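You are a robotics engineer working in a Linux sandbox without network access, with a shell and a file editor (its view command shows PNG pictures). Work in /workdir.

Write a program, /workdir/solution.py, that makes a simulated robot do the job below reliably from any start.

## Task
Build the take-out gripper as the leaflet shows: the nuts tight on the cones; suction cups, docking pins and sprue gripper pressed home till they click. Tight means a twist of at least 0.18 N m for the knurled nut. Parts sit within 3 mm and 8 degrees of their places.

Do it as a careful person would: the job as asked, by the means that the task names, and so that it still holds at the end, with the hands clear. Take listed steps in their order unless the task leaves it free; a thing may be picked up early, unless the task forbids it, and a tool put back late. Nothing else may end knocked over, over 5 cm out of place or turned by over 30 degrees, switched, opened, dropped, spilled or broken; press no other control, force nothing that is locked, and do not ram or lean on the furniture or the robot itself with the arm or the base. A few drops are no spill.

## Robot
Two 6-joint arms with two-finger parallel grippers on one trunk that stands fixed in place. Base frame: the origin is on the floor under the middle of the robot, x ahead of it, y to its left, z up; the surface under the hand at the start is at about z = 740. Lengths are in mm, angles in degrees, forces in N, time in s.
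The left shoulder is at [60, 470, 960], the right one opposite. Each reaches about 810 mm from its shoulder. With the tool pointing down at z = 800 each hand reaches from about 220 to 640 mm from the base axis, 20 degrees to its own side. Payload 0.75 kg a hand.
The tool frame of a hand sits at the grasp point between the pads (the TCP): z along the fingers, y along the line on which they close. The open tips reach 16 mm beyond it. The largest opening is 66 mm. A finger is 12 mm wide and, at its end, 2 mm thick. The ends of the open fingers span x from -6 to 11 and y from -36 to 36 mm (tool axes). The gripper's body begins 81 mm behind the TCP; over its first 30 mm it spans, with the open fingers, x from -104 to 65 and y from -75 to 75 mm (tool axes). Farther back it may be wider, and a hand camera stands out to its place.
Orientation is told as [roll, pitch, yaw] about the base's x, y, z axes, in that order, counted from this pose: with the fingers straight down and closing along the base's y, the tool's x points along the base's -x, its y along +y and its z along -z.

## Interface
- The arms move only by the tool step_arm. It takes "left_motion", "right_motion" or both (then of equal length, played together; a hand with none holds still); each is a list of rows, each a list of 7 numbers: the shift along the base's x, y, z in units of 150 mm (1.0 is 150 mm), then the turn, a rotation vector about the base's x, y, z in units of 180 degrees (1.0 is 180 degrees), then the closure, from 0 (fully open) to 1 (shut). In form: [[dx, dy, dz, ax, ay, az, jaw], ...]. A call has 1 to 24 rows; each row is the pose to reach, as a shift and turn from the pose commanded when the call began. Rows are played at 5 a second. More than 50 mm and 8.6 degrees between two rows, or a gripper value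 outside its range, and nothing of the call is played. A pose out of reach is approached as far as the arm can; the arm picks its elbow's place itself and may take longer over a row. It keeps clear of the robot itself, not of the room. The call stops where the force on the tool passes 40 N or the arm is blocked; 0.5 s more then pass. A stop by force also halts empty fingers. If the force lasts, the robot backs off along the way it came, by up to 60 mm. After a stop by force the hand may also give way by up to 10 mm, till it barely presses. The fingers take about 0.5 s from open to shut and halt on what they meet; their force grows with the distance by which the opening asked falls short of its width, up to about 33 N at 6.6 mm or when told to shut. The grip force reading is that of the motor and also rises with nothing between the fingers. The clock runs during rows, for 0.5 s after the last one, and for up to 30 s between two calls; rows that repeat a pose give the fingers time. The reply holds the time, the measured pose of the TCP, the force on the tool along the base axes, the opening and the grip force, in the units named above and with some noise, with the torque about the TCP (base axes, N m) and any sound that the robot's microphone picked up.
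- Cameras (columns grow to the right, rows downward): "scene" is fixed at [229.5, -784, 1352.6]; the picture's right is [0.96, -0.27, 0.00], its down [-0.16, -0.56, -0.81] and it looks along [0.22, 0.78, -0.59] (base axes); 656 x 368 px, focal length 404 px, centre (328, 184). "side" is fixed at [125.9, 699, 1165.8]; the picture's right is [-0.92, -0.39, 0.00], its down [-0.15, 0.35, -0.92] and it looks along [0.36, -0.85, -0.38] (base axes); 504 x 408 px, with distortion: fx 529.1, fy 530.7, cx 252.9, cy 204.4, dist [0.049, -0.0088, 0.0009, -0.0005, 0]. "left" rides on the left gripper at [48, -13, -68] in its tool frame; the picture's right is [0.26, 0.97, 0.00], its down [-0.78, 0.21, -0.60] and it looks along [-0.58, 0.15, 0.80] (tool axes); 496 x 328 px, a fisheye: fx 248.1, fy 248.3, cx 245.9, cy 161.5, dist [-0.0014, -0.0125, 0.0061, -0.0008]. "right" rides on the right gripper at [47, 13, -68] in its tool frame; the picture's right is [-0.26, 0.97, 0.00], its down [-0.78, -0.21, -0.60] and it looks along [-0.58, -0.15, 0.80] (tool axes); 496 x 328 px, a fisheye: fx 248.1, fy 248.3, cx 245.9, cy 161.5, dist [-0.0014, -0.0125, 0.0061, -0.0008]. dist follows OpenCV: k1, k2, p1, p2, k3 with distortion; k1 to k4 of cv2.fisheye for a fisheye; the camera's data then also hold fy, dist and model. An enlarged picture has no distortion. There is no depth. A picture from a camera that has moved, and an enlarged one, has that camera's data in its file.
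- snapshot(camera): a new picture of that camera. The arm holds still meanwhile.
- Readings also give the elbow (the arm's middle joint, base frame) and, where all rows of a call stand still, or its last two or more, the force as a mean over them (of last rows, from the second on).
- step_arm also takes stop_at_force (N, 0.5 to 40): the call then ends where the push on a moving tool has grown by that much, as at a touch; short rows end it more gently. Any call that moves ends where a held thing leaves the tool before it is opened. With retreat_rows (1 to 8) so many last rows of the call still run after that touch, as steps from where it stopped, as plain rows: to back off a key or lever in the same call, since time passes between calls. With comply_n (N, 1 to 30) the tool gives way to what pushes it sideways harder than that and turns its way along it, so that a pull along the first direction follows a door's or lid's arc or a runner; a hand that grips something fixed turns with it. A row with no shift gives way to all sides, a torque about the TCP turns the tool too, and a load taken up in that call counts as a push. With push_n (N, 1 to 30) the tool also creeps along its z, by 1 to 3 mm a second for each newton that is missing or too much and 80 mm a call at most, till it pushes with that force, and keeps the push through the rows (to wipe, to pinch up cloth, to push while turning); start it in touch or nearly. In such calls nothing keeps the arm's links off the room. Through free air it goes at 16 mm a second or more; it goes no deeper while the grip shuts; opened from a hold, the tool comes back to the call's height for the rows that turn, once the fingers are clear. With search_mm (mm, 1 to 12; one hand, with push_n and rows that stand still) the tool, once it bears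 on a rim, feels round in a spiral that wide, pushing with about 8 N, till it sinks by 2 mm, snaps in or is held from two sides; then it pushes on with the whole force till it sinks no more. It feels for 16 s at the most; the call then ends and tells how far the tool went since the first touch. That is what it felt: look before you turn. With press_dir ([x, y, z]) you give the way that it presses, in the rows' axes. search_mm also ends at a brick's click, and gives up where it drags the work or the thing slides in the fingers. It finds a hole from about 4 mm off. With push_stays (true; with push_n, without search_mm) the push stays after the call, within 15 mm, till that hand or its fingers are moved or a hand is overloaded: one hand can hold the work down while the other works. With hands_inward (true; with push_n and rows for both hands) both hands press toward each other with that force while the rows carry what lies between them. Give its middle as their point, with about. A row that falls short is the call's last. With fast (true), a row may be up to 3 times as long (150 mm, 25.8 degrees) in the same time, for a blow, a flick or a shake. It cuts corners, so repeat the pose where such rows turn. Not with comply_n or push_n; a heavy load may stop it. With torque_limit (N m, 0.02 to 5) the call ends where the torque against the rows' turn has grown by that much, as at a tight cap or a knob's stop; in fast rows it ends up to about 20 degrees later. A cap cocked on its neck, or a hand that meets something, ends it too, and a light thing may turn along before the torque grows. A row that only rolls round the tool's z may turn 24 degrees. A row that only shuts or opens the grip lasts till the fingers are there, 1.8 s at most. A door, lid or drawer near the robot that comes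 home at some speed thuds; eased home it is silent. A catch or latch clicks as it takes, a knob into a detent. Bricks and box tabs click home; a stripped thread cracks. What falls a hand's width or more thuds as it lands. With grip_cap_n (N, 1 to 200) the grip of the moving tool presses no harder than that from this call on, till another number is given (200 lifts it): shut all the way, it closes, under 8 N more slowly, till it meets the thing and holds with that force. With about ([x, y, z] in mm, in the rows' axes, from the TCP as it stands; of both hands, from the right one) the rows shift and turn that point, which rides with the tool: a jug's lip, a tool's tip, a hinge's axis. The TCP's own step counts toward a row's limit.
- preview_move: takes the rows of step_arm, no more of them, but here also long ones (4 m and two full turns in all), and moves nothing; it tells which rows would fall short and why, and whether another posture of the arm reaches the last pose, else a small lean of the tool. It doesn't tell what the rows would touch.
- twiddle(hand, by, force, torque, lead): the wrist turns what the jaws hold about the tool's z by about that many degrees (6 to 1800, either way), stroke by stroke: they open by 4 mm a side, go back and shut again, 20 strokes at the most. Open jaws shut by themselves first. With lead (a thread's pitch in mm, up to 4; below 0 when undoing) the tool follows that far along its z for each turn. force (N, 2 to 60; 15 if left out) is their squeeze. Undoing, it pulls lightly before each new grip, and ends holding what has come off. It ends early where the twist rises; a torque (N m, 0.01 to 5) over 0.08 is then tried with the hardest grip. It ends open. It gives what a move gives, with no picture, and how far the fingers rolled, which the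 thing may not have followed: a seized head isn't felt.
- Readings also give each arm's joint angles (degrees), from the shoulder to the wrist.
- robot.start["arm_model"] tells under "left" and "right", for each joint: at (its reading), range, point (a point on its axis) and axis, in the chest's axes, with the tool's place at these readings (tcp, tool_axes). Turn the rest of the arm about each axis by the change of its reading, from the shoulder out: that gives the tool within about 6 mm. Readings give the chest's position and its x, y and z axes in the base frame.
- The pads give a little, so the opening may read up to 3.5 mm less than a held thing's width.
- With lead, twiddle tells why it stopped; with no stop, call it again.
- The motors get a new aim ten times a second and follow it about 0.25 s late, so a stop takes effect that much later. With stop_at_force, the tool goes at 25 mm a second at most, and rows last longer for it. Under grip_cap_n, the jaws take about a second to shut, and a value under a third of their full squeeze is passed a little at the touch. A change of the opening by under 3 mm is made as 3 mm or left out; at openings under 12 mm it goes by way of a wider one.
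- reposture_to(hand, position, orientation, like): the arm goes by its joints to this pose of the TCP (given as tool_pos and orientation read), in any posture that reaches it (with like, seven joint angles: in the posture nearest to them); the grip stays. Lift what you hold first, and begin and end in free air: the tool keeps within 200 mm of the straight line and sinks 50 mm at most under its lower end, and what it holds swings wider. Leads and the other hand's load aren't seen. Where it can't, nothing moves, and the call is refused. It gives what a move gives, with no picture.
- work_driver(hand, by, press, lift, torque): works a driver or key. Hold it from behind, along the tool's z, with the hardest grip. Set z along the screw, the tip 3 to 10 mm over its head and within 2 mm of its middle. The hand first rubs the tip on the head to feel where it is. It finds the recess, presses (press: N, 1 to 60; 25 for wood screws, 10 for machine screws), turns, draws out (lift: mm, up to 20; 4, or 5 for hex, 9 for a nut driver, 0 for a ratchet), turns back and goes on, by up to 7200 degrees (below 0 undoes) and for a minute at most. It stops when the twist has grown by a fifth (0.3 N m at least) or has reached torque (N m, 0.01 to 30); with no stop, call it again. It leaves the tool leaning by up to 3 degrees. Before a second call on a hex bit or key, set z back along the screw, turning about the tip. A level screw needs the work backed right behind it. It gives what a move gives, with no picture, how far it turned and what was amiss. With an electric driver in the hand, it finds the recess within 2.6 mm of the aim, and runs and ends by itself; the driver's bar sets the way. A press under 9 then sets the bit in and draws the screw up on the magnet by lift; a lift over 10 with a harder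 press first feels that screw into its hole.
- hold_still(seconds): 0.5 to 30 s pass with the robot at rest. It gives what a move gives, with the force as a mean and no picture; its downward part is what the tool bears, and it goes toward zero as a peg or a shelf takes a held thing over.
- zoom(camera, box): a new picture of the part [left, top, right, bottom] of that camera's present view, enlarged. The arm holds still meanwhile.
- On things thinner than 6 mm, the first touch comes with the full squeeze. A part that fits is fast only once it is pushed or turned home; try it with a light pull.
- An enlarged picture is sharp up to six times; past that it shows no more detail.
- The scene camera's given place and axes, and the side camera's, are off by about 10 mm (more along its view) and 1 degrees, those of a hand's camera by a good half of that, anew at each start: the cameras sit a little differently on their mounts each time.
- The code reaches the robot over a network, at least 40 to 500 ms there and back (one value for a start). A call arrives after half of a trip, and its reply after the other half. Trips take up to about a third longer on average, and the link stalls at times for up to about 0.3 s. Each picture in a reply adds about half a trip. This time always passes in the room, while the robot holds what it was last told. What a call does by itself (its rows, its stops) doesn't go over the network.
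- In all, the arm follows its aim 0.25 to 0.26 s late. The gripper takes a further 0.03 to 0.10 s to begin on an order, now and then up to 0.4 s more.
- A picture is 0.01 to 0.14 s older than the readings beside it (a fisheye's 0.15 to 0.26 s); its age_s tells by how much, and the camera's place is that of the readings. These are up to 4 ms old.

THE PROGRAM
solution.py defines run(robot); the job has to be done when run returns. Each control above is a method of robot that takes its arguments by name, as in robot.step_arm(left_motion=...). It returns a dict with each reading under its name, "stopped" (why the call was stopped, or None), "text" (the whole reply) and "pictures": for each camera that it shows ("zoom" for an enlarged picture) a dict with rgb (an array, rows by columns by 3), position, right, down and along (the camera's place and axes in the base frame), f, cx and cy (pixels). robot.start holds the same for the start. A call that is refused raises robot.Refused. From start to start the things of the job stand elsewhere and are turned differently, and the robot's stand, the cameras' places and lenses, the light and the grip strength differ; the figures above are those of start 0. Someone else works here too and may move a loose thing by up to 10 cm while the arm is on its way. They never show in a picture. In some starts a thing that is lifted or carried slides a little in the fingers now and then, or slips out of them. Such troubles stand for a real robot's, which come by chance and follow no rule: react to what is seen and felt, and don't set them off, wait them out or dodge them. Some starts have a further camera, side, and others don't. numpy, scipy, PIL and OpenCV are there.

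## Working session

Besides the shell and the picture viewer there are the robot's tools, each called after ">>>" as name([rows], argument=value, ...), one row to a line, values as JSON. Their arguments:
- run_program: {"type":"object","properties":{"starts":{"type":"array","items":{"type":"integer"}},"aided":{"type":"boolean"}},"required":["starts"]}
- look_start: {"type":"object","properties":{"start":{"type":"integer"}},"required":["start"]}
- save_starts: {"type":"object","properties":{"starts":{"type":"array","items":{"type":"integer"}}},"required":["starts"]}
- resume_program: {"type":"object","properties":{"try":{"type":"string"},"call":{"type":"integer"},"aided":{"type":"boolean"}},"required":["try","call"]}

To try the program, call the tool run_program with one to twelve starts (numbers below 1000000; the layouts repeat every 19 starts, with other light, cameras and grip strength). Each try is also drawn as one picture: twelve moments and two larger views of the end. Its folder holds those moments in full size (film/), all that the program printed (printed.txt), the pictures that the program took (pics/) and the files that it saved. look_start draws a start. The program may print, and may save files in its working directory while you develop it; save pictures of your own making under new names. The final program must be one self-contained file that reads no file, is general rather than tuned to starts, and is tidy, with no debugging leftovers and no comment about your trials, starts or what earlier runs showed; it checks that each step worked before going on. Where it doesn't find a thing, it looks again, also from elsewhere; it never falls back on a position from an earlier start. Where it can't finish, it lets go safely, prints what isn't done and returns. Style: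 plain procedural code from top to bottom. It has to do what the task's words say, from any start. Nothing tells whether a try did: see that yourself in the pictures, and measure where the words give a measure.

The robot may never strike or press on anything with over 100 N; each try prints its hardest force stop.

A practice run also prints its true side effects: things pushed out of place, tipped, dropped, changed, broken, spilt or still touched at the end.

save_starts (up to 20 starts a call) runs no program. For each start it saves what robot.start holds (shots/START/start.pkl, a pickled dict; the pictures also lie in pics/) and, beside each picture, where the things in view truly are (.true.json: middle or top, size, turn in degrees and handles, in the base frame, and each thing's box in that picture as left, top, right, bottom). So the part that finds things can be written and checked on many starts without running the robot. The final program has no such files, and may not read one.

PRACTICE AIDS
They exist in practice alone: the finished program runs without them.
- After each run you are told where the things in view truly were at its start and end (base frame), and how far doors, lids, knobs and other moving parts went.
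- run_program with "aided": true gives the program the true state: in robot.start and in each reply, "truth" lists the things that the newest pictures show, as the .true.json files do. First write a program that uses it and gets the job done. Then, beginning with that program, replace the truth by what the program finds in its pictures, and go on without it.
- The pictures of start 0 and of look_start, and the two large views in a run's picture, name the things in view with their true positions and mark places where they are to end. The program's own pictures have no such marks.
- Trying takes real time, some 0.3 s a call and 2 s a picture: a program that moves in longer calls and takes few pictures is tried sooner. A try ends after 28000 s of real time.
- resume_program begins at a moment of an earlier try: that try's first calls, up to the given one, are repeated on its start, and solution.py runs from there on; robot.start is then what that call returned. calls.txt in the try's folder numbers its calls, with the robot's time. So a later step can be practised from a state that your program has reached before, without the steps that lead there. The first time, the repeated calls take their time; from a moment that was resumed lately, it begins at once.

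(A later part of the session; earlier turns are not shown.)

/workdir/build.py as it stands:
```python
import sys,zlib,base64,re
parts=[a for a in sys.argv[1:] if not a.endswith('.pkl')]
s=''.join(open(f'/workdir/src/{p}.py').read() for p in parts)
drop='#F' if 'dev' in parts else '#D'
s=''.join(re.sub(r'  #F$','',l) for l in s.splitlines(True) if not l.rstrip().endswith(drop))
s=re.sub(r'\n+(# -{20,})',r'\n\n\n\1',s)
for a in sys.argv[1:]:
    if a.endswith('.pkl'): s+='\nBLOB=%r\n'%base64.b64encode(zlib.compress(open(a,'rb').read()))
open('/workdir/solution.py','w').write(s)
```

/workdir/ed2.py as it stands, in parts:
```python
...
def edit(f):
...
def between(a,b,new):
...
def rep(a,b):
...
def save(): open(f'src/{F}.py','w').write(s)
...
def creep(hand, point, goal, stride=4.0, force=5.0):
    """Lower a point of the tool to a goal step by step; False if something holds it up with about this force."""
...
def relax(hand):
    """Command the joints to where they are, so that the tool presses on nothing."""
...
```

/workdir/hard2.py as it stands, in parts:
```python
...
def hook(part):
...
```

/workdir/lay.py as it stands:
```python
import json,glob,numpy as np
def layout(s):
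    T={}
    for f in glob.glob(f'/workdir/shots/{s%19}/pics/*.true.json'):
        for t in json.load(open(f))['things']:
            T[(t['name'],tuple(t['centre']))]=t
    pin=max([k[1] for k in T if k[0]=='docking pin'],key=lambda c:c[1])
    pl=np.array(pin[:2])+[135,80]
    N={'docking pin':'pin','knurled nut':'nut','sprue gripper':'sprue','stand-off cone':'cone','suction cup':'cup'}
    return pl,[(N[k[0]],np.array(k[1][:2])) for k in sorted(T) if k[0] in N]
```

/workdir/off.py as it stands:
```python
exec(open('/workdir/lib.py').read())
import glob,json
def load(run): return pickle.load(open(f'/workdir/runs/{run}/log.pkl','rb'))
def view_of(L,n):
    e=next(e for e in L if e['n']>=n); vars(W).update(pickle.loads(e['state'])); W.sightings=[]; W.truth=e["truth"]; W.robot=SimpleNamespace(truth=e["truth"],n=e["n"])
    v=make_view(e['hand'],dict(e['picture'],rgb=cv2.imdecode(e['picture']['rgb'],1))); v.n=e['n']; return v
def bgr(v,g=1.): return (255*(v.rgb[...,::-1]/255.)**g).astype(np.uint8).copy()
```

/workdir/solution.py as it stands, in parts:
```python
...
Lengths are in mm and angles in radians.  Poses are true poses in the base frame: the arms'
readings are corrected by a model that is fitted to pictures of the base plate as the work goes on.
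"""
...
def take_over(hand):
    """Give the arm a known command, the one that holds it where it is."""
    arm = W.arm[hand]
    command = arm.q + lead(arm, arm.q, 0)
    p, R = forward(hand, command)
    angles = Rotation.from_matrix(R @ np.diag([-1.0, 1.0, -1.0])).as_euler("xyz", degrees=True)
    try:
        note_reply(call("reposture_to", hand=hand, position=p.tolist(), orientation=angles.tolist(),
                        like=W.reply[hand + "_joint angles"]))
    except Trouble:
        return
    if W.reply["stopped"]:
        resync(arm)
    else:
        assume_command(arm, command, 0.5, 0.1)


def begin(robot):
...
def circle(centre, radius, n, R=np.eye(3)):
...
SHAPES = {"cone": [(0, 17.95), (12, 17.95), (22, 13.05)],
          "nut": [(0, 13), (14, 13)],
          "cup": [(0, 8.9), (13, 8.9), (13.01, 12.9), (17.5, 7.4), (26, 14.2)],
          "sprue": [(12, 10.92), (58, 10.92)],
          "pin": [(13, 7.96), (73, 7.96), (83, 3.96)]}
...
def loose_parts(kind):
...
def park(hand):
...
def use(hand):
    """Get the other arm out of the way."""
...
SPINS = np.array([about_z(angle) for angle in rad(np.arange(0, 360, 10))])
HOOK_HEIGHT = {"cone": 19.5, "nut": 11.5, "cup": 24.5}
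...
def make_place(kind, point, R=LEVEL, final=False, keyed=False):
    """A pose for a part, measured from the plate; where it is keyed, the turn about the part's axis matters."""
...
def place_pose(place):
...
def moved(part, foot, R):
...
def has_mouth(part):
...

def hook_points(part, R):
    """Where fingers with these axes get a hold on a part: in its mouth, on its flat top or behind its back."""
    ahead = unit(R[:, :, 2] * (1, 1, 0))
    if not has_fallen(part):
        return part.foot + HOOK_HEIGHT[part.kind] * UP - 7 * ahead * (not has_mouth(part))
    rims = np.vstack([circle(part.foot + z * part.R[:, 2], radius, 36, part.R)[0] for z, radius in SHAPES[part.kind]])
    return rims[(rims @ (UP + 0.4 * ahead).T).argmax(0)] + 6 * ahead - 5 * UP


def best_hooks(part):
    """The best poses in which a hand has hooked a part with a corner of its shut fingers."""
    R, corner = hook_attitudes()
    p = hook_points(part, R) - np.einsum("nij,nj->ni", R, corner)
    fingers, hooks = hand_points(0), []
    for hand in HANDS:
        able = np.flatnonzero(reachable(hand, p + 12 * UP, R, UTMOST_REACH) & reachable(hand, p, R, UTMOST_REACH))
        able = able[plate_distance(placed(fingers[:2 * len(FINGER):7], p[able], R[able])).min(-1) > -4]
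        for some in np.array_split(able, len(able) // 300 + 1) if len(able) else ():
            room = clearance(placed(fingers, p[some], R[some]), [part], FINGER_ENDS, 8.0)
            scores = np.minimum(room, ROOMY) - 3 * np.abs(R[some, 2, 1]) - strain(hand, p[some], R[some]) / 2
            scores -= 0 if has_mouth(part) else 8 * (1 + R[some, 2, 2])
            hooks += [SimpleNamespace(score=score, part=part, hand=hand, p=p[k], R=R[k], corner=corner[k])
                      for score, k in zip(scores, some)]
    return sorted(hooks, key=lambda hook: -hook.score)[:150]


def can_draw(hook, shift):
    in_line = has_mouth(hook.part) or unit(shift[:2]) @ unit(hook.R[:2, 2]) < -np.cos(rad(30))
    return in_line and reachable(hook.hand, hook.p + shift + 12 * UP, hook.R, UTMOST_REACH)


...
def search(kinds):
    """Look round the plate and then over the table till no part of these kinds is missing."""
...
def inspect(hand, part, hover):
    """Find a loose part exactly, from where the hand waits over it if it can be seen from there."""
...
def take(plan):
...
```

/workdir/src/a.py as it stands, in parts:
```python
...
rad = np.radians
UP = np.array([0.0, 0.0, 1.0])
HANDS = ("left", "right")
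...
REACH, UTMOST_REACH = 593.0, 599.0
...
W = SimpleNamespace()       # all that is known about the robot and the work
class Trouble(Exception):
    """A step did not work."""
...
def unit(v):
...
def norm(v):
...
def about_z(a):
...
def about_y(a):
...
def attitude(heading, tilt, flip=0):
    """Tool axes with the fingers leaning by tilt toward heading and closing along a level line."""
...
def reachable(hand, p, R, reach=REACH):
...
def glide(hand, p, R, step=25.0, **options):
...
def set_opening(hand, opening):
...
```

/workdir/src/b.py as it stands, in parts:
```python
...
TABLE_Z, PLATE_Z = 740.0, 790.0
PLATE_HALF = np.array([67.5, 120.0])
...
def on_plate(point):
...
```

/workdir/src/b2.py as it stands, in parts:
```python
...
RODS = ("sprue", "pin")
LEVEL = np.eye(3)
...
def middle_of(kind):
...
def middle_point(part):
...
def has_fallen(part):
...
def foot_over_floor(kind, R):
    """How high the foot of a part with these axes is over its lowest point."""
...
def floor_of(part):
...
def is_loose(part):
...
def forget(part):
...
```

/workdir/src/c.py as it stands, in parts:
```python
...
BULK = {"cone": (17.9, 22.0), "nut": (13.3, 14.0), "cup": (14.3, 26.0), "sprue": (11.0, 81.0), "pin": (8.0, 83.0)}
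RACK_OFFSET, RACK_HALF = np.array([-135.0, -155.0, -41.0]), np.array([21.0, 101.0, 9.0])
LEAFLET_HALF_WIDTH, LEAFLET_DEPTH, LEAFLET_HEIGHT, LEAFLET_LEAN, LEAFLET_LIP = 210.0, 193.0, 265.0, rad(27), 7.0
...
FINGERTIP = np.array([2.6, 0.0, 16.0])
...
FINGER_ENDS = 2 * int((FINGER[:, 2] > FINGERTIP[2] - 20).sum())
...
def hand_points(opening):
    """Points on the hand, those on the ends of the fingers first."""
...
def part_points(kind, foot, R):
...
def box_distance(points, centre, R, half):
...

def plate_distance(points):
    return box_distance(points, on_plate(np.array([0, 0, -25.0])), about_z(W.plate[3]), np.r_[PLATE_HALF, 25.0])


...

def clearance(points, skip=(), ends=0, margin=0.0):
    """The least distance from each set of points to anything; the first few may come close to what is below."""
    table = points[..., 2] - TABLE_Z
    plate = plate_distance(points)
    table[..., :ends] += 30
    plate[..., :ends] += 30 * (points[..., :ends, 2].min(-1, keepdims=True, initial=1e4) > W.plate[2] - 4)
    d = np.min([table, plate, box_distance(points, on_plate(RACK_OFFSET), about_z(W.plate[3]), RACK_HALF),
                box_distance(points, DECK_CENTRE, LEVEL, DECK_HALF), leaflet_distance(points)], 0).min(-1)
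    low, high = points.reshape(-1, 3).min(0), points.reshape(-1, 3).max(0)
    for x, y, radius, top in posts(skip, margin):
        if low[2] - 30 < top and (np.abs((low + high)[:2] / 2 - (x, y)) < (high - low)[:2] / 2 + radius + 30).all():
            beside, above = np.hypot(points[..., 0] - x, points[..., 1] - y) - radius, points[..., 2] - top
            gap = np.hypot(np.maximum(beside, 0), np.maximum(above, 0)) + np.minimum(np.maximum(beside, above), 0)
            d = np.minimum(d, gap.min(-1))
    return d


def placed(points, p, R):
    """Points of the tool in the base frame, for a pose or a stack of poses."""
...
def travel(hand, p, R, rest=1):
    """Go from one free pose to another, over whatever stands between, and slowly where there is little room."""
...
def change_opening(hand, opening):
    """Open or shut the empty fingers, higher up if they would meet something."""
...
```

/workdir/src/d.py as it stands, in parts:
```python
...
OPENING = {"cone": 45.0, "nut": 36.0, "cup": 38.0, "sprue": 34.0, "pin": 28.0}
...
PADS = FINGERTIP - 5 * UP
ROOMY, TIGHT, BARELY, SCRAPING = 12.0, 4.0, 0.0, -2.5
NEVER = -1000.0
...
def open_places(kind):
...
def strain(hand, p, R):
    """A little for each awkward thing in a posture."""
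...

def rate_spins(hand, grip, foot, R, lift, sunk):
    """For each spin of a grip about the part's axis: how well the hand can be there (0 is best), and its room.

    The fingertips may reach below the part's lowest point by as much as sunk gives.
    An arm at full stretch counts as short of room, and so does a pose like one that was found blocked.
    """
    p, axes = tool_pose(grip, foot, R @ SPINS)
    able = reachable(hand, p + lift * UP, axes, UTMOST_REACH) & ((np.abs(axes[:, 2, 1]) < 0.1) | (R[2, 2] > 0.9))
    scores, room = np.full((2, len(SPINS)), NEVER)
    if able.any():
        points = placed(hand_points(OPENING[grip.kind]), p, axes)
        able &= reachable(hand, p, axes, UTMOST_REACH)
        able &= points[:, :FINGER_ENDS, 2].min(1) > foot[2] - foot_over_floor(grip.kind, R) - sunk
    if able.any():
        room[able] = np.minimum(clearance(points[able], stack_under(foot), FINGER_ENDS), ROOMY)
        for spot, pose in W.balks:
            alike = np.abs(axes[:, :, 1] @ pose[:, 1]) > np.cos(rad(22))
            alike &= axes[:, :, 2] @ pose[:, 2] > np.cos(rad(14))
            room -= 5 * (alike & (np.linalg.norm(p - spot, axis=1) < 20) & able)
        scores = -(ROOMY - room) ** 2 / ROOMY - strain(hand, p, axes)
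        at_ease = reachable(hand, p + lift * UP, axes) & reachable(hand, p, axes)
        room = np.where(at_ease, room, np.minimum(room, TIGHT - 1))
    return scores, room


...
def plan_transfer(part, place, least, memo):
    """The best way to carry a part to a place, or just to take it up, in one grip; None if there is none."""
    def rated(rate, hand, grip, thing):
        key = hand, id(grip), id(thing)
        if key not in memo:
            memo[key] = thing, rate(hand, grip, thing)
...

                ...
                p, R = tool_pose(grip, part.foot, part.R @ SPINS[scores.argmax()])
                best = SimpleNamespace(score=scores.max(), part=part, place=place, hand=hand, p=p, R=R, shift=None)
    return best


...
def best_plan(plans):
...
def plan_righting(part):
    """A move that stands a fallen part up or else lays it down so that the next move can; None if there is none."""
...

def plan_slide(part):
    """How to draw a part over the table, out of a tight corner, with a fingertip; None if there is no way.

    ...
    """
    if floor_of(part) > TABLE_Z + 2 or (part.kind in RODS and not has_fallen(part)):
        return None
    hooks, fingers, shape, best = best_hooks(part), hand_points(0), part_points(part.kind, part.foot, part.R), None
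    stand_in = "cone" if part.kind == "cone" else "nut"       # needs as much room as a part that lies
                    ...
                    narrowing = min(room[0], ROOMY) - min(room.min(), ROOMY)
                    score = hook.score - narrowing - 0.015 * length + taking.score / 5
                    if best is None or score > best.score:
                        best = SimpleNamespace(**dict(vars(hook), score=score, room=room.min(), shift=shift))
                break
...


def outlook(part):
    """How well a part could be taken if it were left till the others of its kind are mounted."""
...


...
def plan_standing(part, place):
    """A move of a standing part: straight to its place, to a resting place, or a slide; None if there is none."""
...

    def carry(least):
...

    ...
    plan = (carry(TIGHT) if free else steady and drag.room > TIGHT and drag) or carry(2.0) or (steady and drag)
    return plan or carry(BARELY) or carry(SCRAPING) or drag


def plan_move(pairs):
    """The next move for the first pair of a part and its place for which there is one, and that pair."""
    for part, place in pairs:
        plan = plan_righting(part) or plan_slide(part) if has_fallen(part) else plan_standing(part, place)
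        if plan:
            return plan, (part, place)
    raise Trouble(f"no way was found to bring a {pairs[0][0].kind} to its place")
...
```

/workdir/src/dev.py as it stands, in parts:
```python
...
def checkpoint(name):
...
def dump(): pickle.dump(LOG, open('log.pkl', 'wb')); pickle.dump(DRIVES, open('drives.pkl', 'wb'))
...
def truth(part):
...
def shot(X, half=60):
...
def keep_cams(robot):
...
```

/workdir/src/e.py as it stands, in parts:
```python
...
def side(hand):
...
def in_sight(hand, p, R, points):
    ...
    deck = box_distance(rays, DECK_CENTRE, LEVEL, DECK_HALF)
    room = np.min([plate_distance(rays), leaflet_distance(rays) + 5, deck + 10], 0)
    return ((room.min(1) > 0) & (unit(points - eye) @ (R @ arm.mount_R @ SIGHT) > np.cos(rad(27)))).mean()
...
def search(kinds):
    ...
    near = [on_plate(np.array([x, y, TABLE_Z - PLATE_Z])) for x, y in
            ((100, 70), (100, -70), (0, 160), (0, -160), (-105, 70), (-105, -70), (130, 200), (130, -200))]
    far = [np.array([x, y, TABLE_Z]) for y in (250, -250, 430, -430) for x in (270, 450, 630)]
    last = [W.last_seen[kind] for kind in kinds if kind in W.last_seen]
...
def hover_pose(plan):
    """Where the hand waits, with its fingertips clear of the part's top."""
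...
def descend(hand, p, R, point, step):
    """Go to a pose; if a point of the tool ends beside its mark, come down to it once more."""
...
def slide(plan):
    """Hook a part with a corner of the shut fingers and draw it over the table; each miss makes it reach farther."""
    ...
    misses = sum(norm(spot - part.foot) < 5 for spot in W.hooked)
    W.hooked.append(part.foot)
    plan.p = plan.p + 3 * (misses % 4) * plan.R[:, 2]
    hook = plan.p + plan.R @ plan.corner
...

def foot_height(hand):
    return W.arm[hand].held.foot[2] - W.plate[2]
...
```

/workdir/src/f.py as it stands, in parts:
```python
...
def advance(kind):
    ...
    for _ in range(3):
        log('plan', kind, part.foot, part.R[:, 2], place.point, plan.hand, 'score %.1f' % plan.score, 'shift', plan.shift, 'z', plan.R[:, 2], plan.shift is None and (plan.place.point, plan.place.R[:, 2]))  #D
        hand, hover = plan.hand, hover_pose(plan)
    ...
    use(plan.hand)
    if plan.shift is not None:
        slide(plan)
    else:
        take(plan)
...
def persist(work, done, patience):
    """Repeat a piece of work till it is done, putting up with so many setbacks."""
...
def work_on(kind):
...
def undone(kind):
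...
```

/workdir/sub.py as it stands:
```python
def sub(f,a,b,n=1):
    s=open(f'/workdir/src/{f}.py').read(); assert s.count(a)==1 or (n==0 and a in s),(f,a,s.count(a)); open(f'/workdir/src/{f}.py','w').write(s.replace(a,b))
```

```bash
cd /workdir && cp -r src old/src_v9b && cat > ed18.py <<'E'
from ed2 import *
edit('c')
rep('''def plate_distance(points):
    return box_distance(points, on_plate(np.array([0, 0, -25.0])), about_z(W.plate[3]), np.r_[PLATE_HALF, 25.0])
''','''def plate_distance(points, hollow=False):
    """The plate overhangs its pedestal; that hollow is open only to what comes from the side."""
    R, middle = about_z(W.plate[3]), on_plate(-25 * UP)
    if not hollow:
        return box_distance(points, middle, R, np.r_[PLATE_HALF, 25.0])
    slab = box_distance(points, on_plate(-6 * UP), R, np.r_[PLATE_HALF, 6.0])
    return np.minimum(slab, box_distance(points, middle, R, PEDESTAL_HALF))
''')
rep('RACK_OFFSET, RACK_HALF =','PEDESTAL_HALF = np.array([50.0, 72.0, 25.0])\nRACK_OFFSET, RACK_HALF =')
rep('def clearance(points, skip=(), ends=0, margin=0.0):','def clearance(points, skip=(), ends=0, margin=0.0, hollow=False):')
rep('    plate = plate_distance(points)\n','    plate = plate_distance(points, hollow)\n')
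save()
edit('d')
rep('''def rate_spins(''','''def balked(p, R):
    """For each pose, how many like it were found blocked."""
    count = np.zeros(len(p))
    for spot, pose in W.balks:
        alike = (np.abs(R[:, :, 1] @ pose[:, 1]) > np.cos(rad(22))) & (R[:, :, 2] @ pose[:, 2] > np.cos(rad(14)))
        count += alike & (np.linalg.norm(p - spot, axis=1) < 20)
    return count


def rate_spins(''')
between('        for spot, pose in W.balks:\n            alike = np.abs(axes','        scores = -(ROOMY','        room -= 5 * balked(p, axes) * able\n')
rep('part=part, place=place, hand=hand, p=p, R=R, shift=None)','manner="carry", part=part, place=place, hand=hand, p=p, R=R)')
rep('score=score, room=room.min(), shift=shift))','manner="hook", score=score, room=room.min(), shift=shift))')
rep('''    if floor_of(part) > TABLE_Z + 2 or (part.kind in RODS and not has_fallen(part)):
        return None
''','''    if not can_slide(part):
        return None
''')
rep('''def plan_slide(''','''def can_slide(part):
    return floor_of(part) < TABLE_Z + 2 and (part.kind not in RODS or has_fallen(part))


def is_covered(part):
    """Whether the plate's rim is in the way of lifting a part."""
    return can_slide(part) and plate_distance(part_points(part.kind, part.foot, part.R)).min() < 1.5


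def rolling_risk(part, shift):
    """By how much a lying part comes too near to things if it answers a pull by rolling."""
    if abs(part.R[2, 2]) > 0.9:
        return 0.0
    across, shape = unit(np.cross(UP, part.R[:, 2])), part_points(part.kind, part.foot, part.R)
    now, then = clearance(np.array([shape, shape + across * (across @ shift)]), [part], len(shape))
    return max(min(now, 20.0) - then, 0.0)


def plan_slide(''')
rep('''                    score = hook.score - narrowing - 0.015 * length + taking.score / 5
''','''                    score = hook.score - narrowing - 0.015 * length + taking.score / 5 - rolling_risk(part, shift) / 2
''')
rep('''def outlook(''','''def rate_fetches(hand, part, p, R, shift, opening):
    """The room for coming down beside a part, reaching in to these poses and drawing it back by shift."""
    fingers, shape = hand_points(opening), part_points(part.kind, part.foot, part.R)
    room = clearance(placed(fingers, p + shift, R), [part], FINGER_ENDS)
    for share in np.linspace(1, 0, 7):
        room = np.minimum(room, clearance(placed(fingers, p + share * shift + UP, R), [part], FINGER_ENDS, hollow=True))
        drawn = shape + max(share, 0.3) * shift[:, None]
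        room = np.minimum(room, clearance(drawn, [part], len(shape), hollow=True))
    return np.minimum(room, ROOMY) - 3 * balked(p, R)


def plan_fetch(part):
    """How to pinch a part from the side, also under the plate's rim, and draw it out; None if there is no way."""
    if not can_slide(part):
        return None
    axes = np.array([attitude(heading, lean, flip) for heading in rad(np.arange(0, 360, 8))
                     for lean in rad([27, 35, 42, 48, 54]) for flip in (0, 1)])
    rod, plans = part.kind in RODS, []
    axes = axes[np.abs(axes[:, :, 1] @ part.R[:, 2]) < 0.25] if rod else axes
    ahead = unit(axes[:, :, 2] * (1, 1, 0))
    for length, spare, short in ((60, 12, 0), (45, 0, 0), (60, 4, 4)):
        opening, end = OPENING[part.kind] + spare, middle_point(part) - length * ahead
        gain = np.minimum(plate_distance(end), 45)
        poses = np.r_[middle_point(part)[:2], TABLE_Z + 10] - axes @ PADS - (short + 25 * rod) * ahead
        for hand in HANDS:
            able = (gain > 20) & (end[:, 0] > W.plate[0] - 175) & reachable(hand, poses, axes, UTMOST_REACH)
            able &= reachable(hand, poses - length * ahead, axes)
            if able.any():
                p, R, shift = poses[able], axes[able], -length * ahead[able]
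                room = rate_fetches(hand, part, p, R, shift, opening)
                scores = np.where(room > SCRAPING, room + gain[able] / 10 - strain(hand, p, R) - short / 2, NEVER)
                k = scores.argmax()
                plans.append(SimpleNamespace(score=scores[k] + spare / 8, manner="pinch", part=part, hand=hand,
                                             p=p[k] + shift[k], R=R[k], shift=shift[k], opening=opening, room=room[k]))
    return best_plan(plan for plan in plans if plan.score > NEVER / 2)


def outlook(''')
rep('''    return plan or carry(BARELY) or carry(SCRAPING) or drag
''','''    return plan or carry(BARELY) or plan_fetch(part) or carry(SCRAPING) or drag
''')
rep('''        plan = plan_righting(part) or plan_slide(part) if has_fallen(part) else plan_standing(part, place)
        if plan:
''','''        plan = is_covered(part) and (plan_fetch(part) or plan_slide(part))
        if has_fallen(part):
            plan = plan or plan_righting(part) or plan_fetch(part) or plan_slide(part)
        else:
            plan = plan or plan_standing(part, place)
        if plan:
''')
save()
edit('e')
rep('room = np.min([plate_distance(rays), leaflet','room = np.min([plate_distance(rays, True), leaflet')
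rep('''def foot_height(''','''def fetch(plan):
    """Come down beside a part, reach in along the table, pinch it and draw it out."""
    hand, part, inside = plan.hand, plan.part, plan.p - plan.shift
    change_opening(hand, plan.opening)
    travel(hand, *hover_pose(plan))
    descend(hand, plan.p + 4 * UP, plan.R, FINGERTIP, 12.0)
    W.balks.append((inside, plan.R))
    glide(hand, inside + 2 * UP, plan.R, step=5, rest=1, free=False)
    say('reached in', hand, inside)  #D
    creep(hand, FINGERTIP, inside + plan.R @ FINGERTIP, force=2.5)
    set_opening(hand, 0)
    say('pinched', hand, inside)  #D
    shot(part.foot)  #D
    glide(hand, plan.p + 2 * UP, plan.R, step=5, free=False)
    say('drawn', hand, plan.p)  #D
    if W.arm[hand].gap > 6:
        W.balks.pop()
        part.foot = part.foot + plan.shift
        creep(hand, FINGERTIP, plan.p + plan.R @ FINGERTIP, stride=1.5, force=2.5)
        relax(hand)
    set_opening(hand, plan.opening)
    glide(hand, *hover_pose(plan), step=8)
    forget(part)


def foot_height(''')
rep('''    W.hooked.append(part.foot)
''','''    if misses >= 8:
        raise Trouble(f"a {part.kind} could not be drawn out of its corner")
    W.hooked.append(part.foot)
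''')
rep('''            ((100, 70), (100, -70), (0, 160), (0, -160), (-105, 70), (-105, -70), (130, 200), (130, -200))]
''','''            ((100, 70), (100, -70), (0, 160), (0, -160), (-105, 70), (-105, -70), (130, 200), (130, -200),
             (0, 110), (0, -110))]
''')
save()
edit('f')
rep('''    if plan.shift is not None:
        slide(plan)
''','''    if plan.manner == "hook":
        slide(plan)
    elif plan.manner == "pinch":
        fetch(plan)
''')
rep("""'shift', plan.shift, 'z', plan.R[:, 2], plan.shift is None and (plan.place.point, plan.place.R[:, 2]))""","""plan.manner, 'z', plan.R[:, 2], (plan.place.point, plan.place.R[:, 2]) if plan.manner == 'carry' else (plan.shift, round(plan.room, 1)))""")
save()
E
python3 ed18.py && cat lib.py && cat > t33.py <<'E'
exec(open('/workdir/off.py').read())
import time
n,st=pickle.load(open('runs/026_start149/cp_sprue.pkl','rb')); vars(W).update(st); W.balks=[]; W.hooked=[]
print(W.plate, W.leaflet, [(p.kind,p.foot.round()) for p in W.parts if is_loose(p)])
base=[p for p in W.parts if not (p.kind=='cup' and p.foot[0]>590)]
def part_at(kind,x,y,R=LEVEL):
    m=R@middle_of(kind)
    return SimpleNamespace(kind=kind,foot=np.array([x-m[0],y-m[1],TABLE_Z+foot_over_floor(kind,R)]),R=R,place=None,setbacks=0,quality=1,tight=False,turn_known=False)
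def show(tag,part):
    W.parts=base+[part]; t=time.time(); f=plan_fetch(part); t1=time.time()-t
    try: m=plan_move([(part,open_places('cup')[0])])[0] if part.kind=='cup' else None
    except Trouble: m=None
    print(tag,is_covered(part),f and (f.hand,round(f.room,1),f.opening,f.shift.round(),f.R[:,2].round(2),round(f.R[2,0],2)),'%.1fs'%t1, '|', m and (m.manner,m.hand,getattr(m,'shift',None),getattr(m,'room',None)),'%.1fs'%(time.time()-t))
P=W.plate
show('1023',part_at('cup',P[0]+71,P[1]-121,about_y(np.pi)))
for h in (-60,-90,-120): show('1004 %d'%h,part_at('cup',P[0]+68,P[1]-51,about_z(rad(h))@about_y(rad(84))))
for h in (-70,-90,-110,-130): show('toppled %d'%h,part_at('cup',P[0]+97,P[1]-51,about_z(rad(h))@about_y(rad(84))))
for y in (-60,-80,-100): show('face %d'%y,part_at('cup',P[0]+90,P[1]+y,about_y(np.pi)))
show('orig',part_at('cup',P[0]+99,P[1]-33))
for d in (10,0,-8,-14,-20,-26): show('cone end %d'%d,part_at('cone',P[0]+40,P[1]+120+d))
for d in (10,0,-8,-14,-20,-26): show('nut end %d'%d,part_at('nut',P[0]-20,P[1]+120+d))
for d in (10,0,-4): show('cup near %d'%d,part_at('cup',P[0]-67.5-d,P[1]+50))
E
python3 t33.py
```

```text
import sys,os;sys.path.insert(0,'/workdir')
for _p in ('a','b','b2','c','d','e','f','dev'):
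    _f=f'/workdir/src/{_p}.py'
    if os.path.exists(_f): exec(compile(open(_f).read(),_f,'exec'))
from lay import layout
from mont import mont
[505.6  37.8 789.7   0. ] [664.1 -76.2   0.1] [('cup', array([ 518., -181.,  740.])), ('pin', array([370., -42., 745.])), ('cup', array([605.,   5., 740.])), ('cup', array([ 325., -224.,  740.])), ('cup', array([ 397., -262.,  740.])), ('pin', array([ 370., -101.,  745.]))]
1023 True ('right', np.float64(4.4), 38.0, array([ -2., -45.,   0.]), array([ 0. ,  0.7, -0.7]), np.float64(0.67)) 0.8s | ('pinch', 'right', array([ -1.6, -45. ,   0. ]), np.float64(4.429494671272778)) 1.7s
1004 -60 True None 0.0s | None 7.7s
1004 -90 True None 0.0s | None 1.0s
1004 -120 True None 0.0s | None 2.5s
toppled -70 False None 0.0s | ('hook', 'right', array([ -0., -55.,   0.]), np.float64(-0.5759207922203444)) 1.5s
toppled -90 False None 0.0s | ('hook', 'right', array([ -0., -55.,   0.]), np.float64(0.7941225508060228)) 1.7s
toppled -110 False None 0.0s | ('hook', 'right', array([ -0., -55.,   0.]), np.float64(0.8515567639007884)) 2.1s
toppled -130 False None 0.0s | ('hook', 'right', array([ -0., -55.,   0.]), np.float64(1.084612129902652)) 1.6s
face -60 False None 0.0s | ('hook', 'right', array([ -0., -55.,   0.]), np.float64(0.5915507732977403)) 1.7s
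face -80 False None 0.1s | ('hook', 'right', array([ -0., -55.,   0.]), np.float64(4.052252323483668)) 2.2s
face -100 False None 0.3s | ('hook', 'right', array([ -0., -55.,   0.]), np.float64(5.602593160860643)) 2.5s
orig False None 0.0s | ('hook', 'right', array([ -0., -55.,   0.]), np.float64(1.632766635555359)) 6.1s
cone end 10 True ('left', np.float64(12.0), 57.0, array([ 6., 60.,  0.]), array([-0.1, -0.7, -0.7]), np.float64(-0.74)) 1.2s | None 1.2s
cone end 0 True ('left', np.float64(7.8), 57.0, array([-2., 60.,  0.]), array([ 0. , -0.8, -0.6]), np.float64(-0.81)) 1.0s | None 1.0s
cone end -8 True ('left', np.float64(5.4), 57.0, array([15., 58.,  0.]), array([-0.2, -0.8, -0.6]), np.float64(-0.81)) 0.9s | None 0.9s
cone end -14 True ('left', np.float64(4.4), 57.0, array([15., 58.,  0.]), array([-0.2, -0.8, -0.6]), np.float64(-0.81)) 0.9s | None 0.9s
cone end -20 True ('left', np.float64(-0.4), 57.0, array([15., 58.,  0.]), array([-0.2, -0.8, -0.6]), np.float64(-0.81)) 0.8s | None 0.8s
cone end -26 True ('left', np.float64(-0.4), 49.0, array([15., 58.,  0.]), array([-0.2, -0.8, -0.6]), np.float64(-0.81)) 0.6s | None 0.6s
nut end 10 True ('left', np.float64(12.0), 48.0, array([-2., 60.,  0.]), array([ 0. , -0.7, -0.7]), np.float64(0.67)) 1.5s | None 1.5s
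nut end 0 True ('left', np.float64(8.0), 48.0, array([-2., 60.,  0.]), array([ 0. , -0.8, -0.6]), np.float64(-0.81)) 1.3s | None 1.3s
nut end -8 True ('left', np.float64(5.9), 40.0, array([-2., 60.,  0.]), array([ 0. , -0.8, -0.6]), np.float64(-0.81)) 1.1s | None 1.1s
nut end -14 True ('left', np.float64(-0.4), 48.0, array([-2., 60.,  0.]), array([ 0. , -0.8, -0.6]), np.float64(-0.81)) 1.0s | None 1.0s
nut end -20 True ('left', np.float64(-1.7), 40.0, array([-2., 60.,  0.]), array([ 0. , -0.8, -0.6]), np.float64(-0.81)) 1.0s | None 1.0s
nut end -26 True None 0.6s | None 0.6s
cup near 10 True ('left', np.float64(12.0), 50.0, array([-60.,  -0.,   0.]), array([ 0.7,  0. , -0.7]), np.float64(-0.67)) 3.0s | ('pinch', 'left', array([-60.,  -0.,   0.]), np.float64(12.0)) 6.0s
cup near 0 True ('left', np.float64(6.7), 50.0, array([-60.,  -0.,   0.]), array([ 0.7,  0. , -0.7]), np.float64(-0.74)) 2.3s | ('pinch', 'left', array([-60.,  -0.,   0.]), np.float64(6.72340651162431)) 4.2s
cup near -4 True ('left', np.float64(5.2), 50.0, array([-60.,  -0.,   0.]), array([ 0.8,  0. , -0.6]), np.float64(-0.81)) 1.8s | ('pinch', 'left', array([-60.,  -0.,   0.]), np.float64(5.212621663353826)) 3.6s
```

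```bash
cd /workdir && cat > ed19.py <<'E'
from ed2 import *
edit('d')
between('def hook_points(','def best_hooks(','''def rolling_risk(part, pull):
    """By how much a lying part comes too near to things if it answers a pull by rolling."""
    if abs(part.R[2, 2]) > 0.9:
        return 0.0
    across, shape = unit(np.cross(UP, part.R[:, 2])), part_points(part.kind, part.foot, part.R)
    now, then = clearance(np.array([shape, shape + across * (across @ pull)]), [part], len(shape))
    return max(min(now, 20.0) - then, 0.0)


def hook_lines(part, R):
    """The level directions in which fingers with these axes reach over a part: along it where it must not roll."""
    ahead, axis = unit(R[:, :, 2] * (1, 1, 0)), unit(part.R[:, 2] * (1, 1, 0))
    for across in (np.cross(UP, axis), np.cross(axis, UP)):
        if rolling_risk(part, 25 * across) > 5:
            risky = (ahead @ across < 0) & (np.abs(ahead @ axis) > 0.4)
            ahead[risky] = np.outer(np.sign(ahead[risky] @ axis), axis)
    return ahead


def hook_points(part, ahead):
    """Where fingers get a hold on a part: in its mouth, on its flat top or behind its back."""
    if not has_fallen(part):
        return part.foot + HOOK_HEIGHT[part.kind] * UP - 7 * ahead * (not has_mouth(part))
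    rims = np.vstack([circle(part.foot + z * part.R[:, 2], radius, 36, part.R)[0] for z, radius in SHAPES[part.kind]])
    return rims[(rims @ (UP + 0.4 * ahead).T).argmax(0)] + 6 * ahead - 5 * UP


''')
between('def rolling_risk(part, shift)','def plan_slide(','')
rep('''    p = hook_points(part, R) - np.einsum("nij,nj->ni", R, corner)
''','''    line = hook_lines(part, R)
    p = hook_points(part, line) - np.einsum("nij,nj->ni", R, corner)
''')
rep('p=p[k], R=R[k], corner=corner[k])','p=p[k], R=R[k], corner=corner[k], line=line[k])')
rep('unit(shift[:2]) @ unit(hook.R[:2, 2]) < -np.cos(rad(30))','unit(shift) @ hook.line < -np.cos(rad(30))')
save()
E
python3 ed19.py && sed -i '/^for d in/d' t33.py && python3 t33.py && cat > src/x7.py <<'E'

SHOTS = False
def phantoms():
    for kind in ('cone', 'nut', 'sprue'):
        for part, place in zip(loose_parts(kind), open_places(kind)):
            W.parts.append(SimpleNamespace(**dict(vars(part), kind=kind, foot=place_pose(place)[0], R=LEVEL, place=place, tight=True)))
def hide(part, spot):
    there = moved(part, np.r_[on_plate(np.r_[spot, 0])[:2], TABLE_Z], LEVEL)
    others = W.parts; W.parts = [p for p in others if p is not part] + [there]
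    f = plan_fetch(there); W.parts = others
    if not f or f.room < 1: return False
    R = SPINS @ f.R; p = part.foot + 10 * UP - R @ PADS
    room = np.where(reachable(f.hand, p, R) & reachable(f.hand, p + 50 * UP, R), np.minimum(clearance(placed(hand_points(f.opening), p, R), [part], FINGER_ENDS), 12) - strain(f.hand, p, R), -99)
    if room.max() < 4: return False
    hand, k = f.hand, room.argmax(); plan = SimpleNamespace(hand=hand, part=part, p=p[k], R=R[k], place=make_place(part.kind, 0 * UP))
    use(hand); change_opening(hand, OPENING[part.kind]); inspect(hand, part, hover_pose(plan)); plan.p = part.foot + 10 * UP - plan.R @ PADS
    take(plan); travel(hand, *hover_pose(f)); glide(hand, f.p + 4 * UP, f.R, step=10); glide(hand, f.p - f.shift + 2 * UP, f.R, step=5, free=False)
    creep(hand, FINGERTIP, f.p - f.shift + f.R @ FINGERTIP, force=2.5); relax(hand); W.arm[hand].held = None
    set_opening(hand, f.opening); glide(hand, f.p + 2 * UP, f.R, step=5); glide(hand, *hover_pose(f), step=10); park(hand)
    log('HIDDEN', part.kind, there.foot); return True
def run(robot):
    robot = Spy(robot); begin(robot); keep_cams(robot)
    rng = np.random.default_rng(int(abs(robot.start['pictures']['scene']['position'][0]) * 10))
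    try:
        persist(survey, lambda: W.parts, 2); checkpoint('survey'); t0 = W.reply['time_s']
        late = lambda: W.reply['time_s'] > t0 + 600
        if norm(W.plate[:2] - (505, 40)) < 15 and any(norm(p.foot[:2] - (604, 7)) < 12 for p in loose_parts('cup')):
            phantoms(); persist(lambda: work_on('cup'), lambda: len(open_places('cup')) < 4 or late(), 12)
        elif norm(W.plate[:2] - (555, -10)) < 15:
            persist(lambda: work_on('cone'), lambda: not undone('cone') or late(), 12)
        else:
            for kind in rng.permutation(['cone', 'nut', 'cup']):
                homes, done = {id(p): p.foot.copy() for p in W.parts}, False
                for _ in range(12):
                    part = loose_parts(kind)[rng.integers(4)]; d = rng.uniform(-12, 6)
                    spot = [(rng.uniform(-55, 55), 120 + d), (rng.uniform(-55, 55), -120 - d), (-67.5 - max(d, 0), rng.uniform(60, 110))][rng.integers(3)]
                    home = part.foot.copy()
                    if hide(part, np.array(spot)): part.foot, part.R, done = home, LEVEL, True; break
                if not done: continue
                keep = [p for p in loose_parts(kind) if p is not part]
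                global pair_up
                plain = pair_up
                pair_up = lambda kind: [(p, open_places(kind)[0]) for p in loose_parts(kind) if not any(p is o for o in keep)] or (search([kind]) or [(p, open_places(kind)[0]) for p in loose_parts(kind) if not any(p is o for o in keep)] or (_ for _ in ()).throw(Trouble('lost')))
                count = []
                global fetch
                real = fetch
                def fetch(plan): real(plan); count.append(1)
                persist(lambda: work_on(kind), lambda: count or not is_loose(part) or late(), 6); search([kind]); pair_up, fetch = plain, real
                log('AFTER', kind, [(p.foot, truth(p)) for p in loose_parts(kind) if not any(p is o for o in keep)])
                if W.reply['time_s'] > t0 + 350: break
    except Trouble as t: print('Stopped', t)
    except Exception: log(format_exc()); print('CRASH', format_exc()[-400:])
    dump()
E
python3 build.py a b b2 c d e dev f x7 && python3 -c "import ast;ast.parse(open('solution.py').read()); compile(open('solution.py').read(),'s','exec')"; grep -n "def persist" -A22 src/f.py | grep "#D"
```

```text
[505.6  37.8 789.7   0. ] [664.1 -76.2   0.1] [('cup', array([ 518., -181.,  740.])), ('pin', array([370., -42., 745.])), ('cup', array([605.,   5., 740.])), ('cup', array([ 325., -224.,  740.])), ('cup', array([ 397., -262.,  740.])), ('pin', array([ 370., -101.,  745.]))]
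1023 True ('right', np.float64(4.4), 38.0, array([ -2., -45.,   0.]), array([ 0. ,  0.7, -0.7]), np.float64(0.67)) 0.9s | ('pinch', 'right', array([ -1.6, -45. ,   0. ]), np.float64(4.429494671272778)) 2.1s
1004 -60 True None 0.0s | None 4.7s
1004 -90 True None 0.0s | None 1.3s
1004 -120 True None 0.0s | None 3.9s
toppled -70 False None 0.0s | ('hook', 'right', array([ 14.2, -53.1,   0. ]), np.float64(-1.022942176618244)) 2.8s
toppled -90 False None 0.0s | ('hook', 'right', array([ 14.2, -53.1,   0. ]), np.float64(0.6761302731013075)) 3.1s
toppled -110 False None 0.0s | ('hook', 'right', array([ -0., -55.,   0.]), np.float64(-0.057746055780498295)) 2.2s
toppled -130 False None 0.0s | ('hook', 'right', array([ -0., -55.,   0.]), np.float64(1.084612129902652)) 1.5s
face -60 False None 0.0s | ('hook', 'right', array([ -0., -55.,   0.]), np.float64(0.5915507732977403)) 1.8s
face -80 False None 0.1s | ('hook', 'right', array([ -0., -55.,   0.]), np.float64(4.052252323483668)) 2.2s
face -100 False None 0.4s | ('hook', 'right', array([ -0., -55.,   0.]), np.float64(5.602593160860643)) 3.1s
orig False None 0.0s | ('hook', 'right', array([ -0., -55.,   0.]), np.float64(1.632766635555359)) 5.6s
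84-            log('TROUBLE', sys.exc_info()[1])  #D
```

```bash
cd /workdir && python3 - <<'E'
from ed2 import *
edit('d')
rep('''                    score = hook.score - narrowing - 0.015 * length + taking.score / 5 - rolling_risk(part, shift) / 2
''','''                    risk = 0 if has_mouth(part) else 3 * norm(direction + hook.line) + rolling_risk(part, shift) / 2
                    score = hook.score - narrowing - risk - 0.015 * length + taking.score / 5
''')
save()
E
python3 t33.py | grep -E "toppled|orig|face"; python3 build.py a b b2 c d e dev f x7; python3 -c "print([s%19 for s in (2011,2030,2001,2005)])"
```

```text
toppled -70 False None 0.0s | ('hook', 'right', array([ 14.2, -53.1,   0. ]), np.float64(-1.022942176618244)) 3.4s
toppled -90 False None 0.0s | ('hook', 'right', array([ -0., -55.,   0.]), np.float64(0.6761302731013075)) 2.9s
toppled -110 False None 0.0s | ('hook', 'right', array([ -0., -55.,   0.]), np.float64(-0.057746055780498295)) 2.5s
toppled -130 False None 0.0s | ('hook', 'right', array([ -0., -55.,   0.]), np.float64(1.084612129902652)) 2.5s
face -60 False None 0.0s | ('hook', 'right', array([ -0., -55.,   0.]), np.float64(0.5915507732977403)) 2.3s
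face -80 False None 0.1s | ('hook', 'right', array([ -0., -55.,   0.]), np.float64(4.052252323483668)) 2.0s
face -100 False None 0.4s | ('hook', 'right', array([ -0., -55.,   0.]), np.float64(5.602593160860643)) 3.2s
orig False None 0.0s | ('hook', 'right', array([ -0., -55.,   0.]), np.float64(1.632766635555359)) 5.5s
[16, 16, 6, 10]
```

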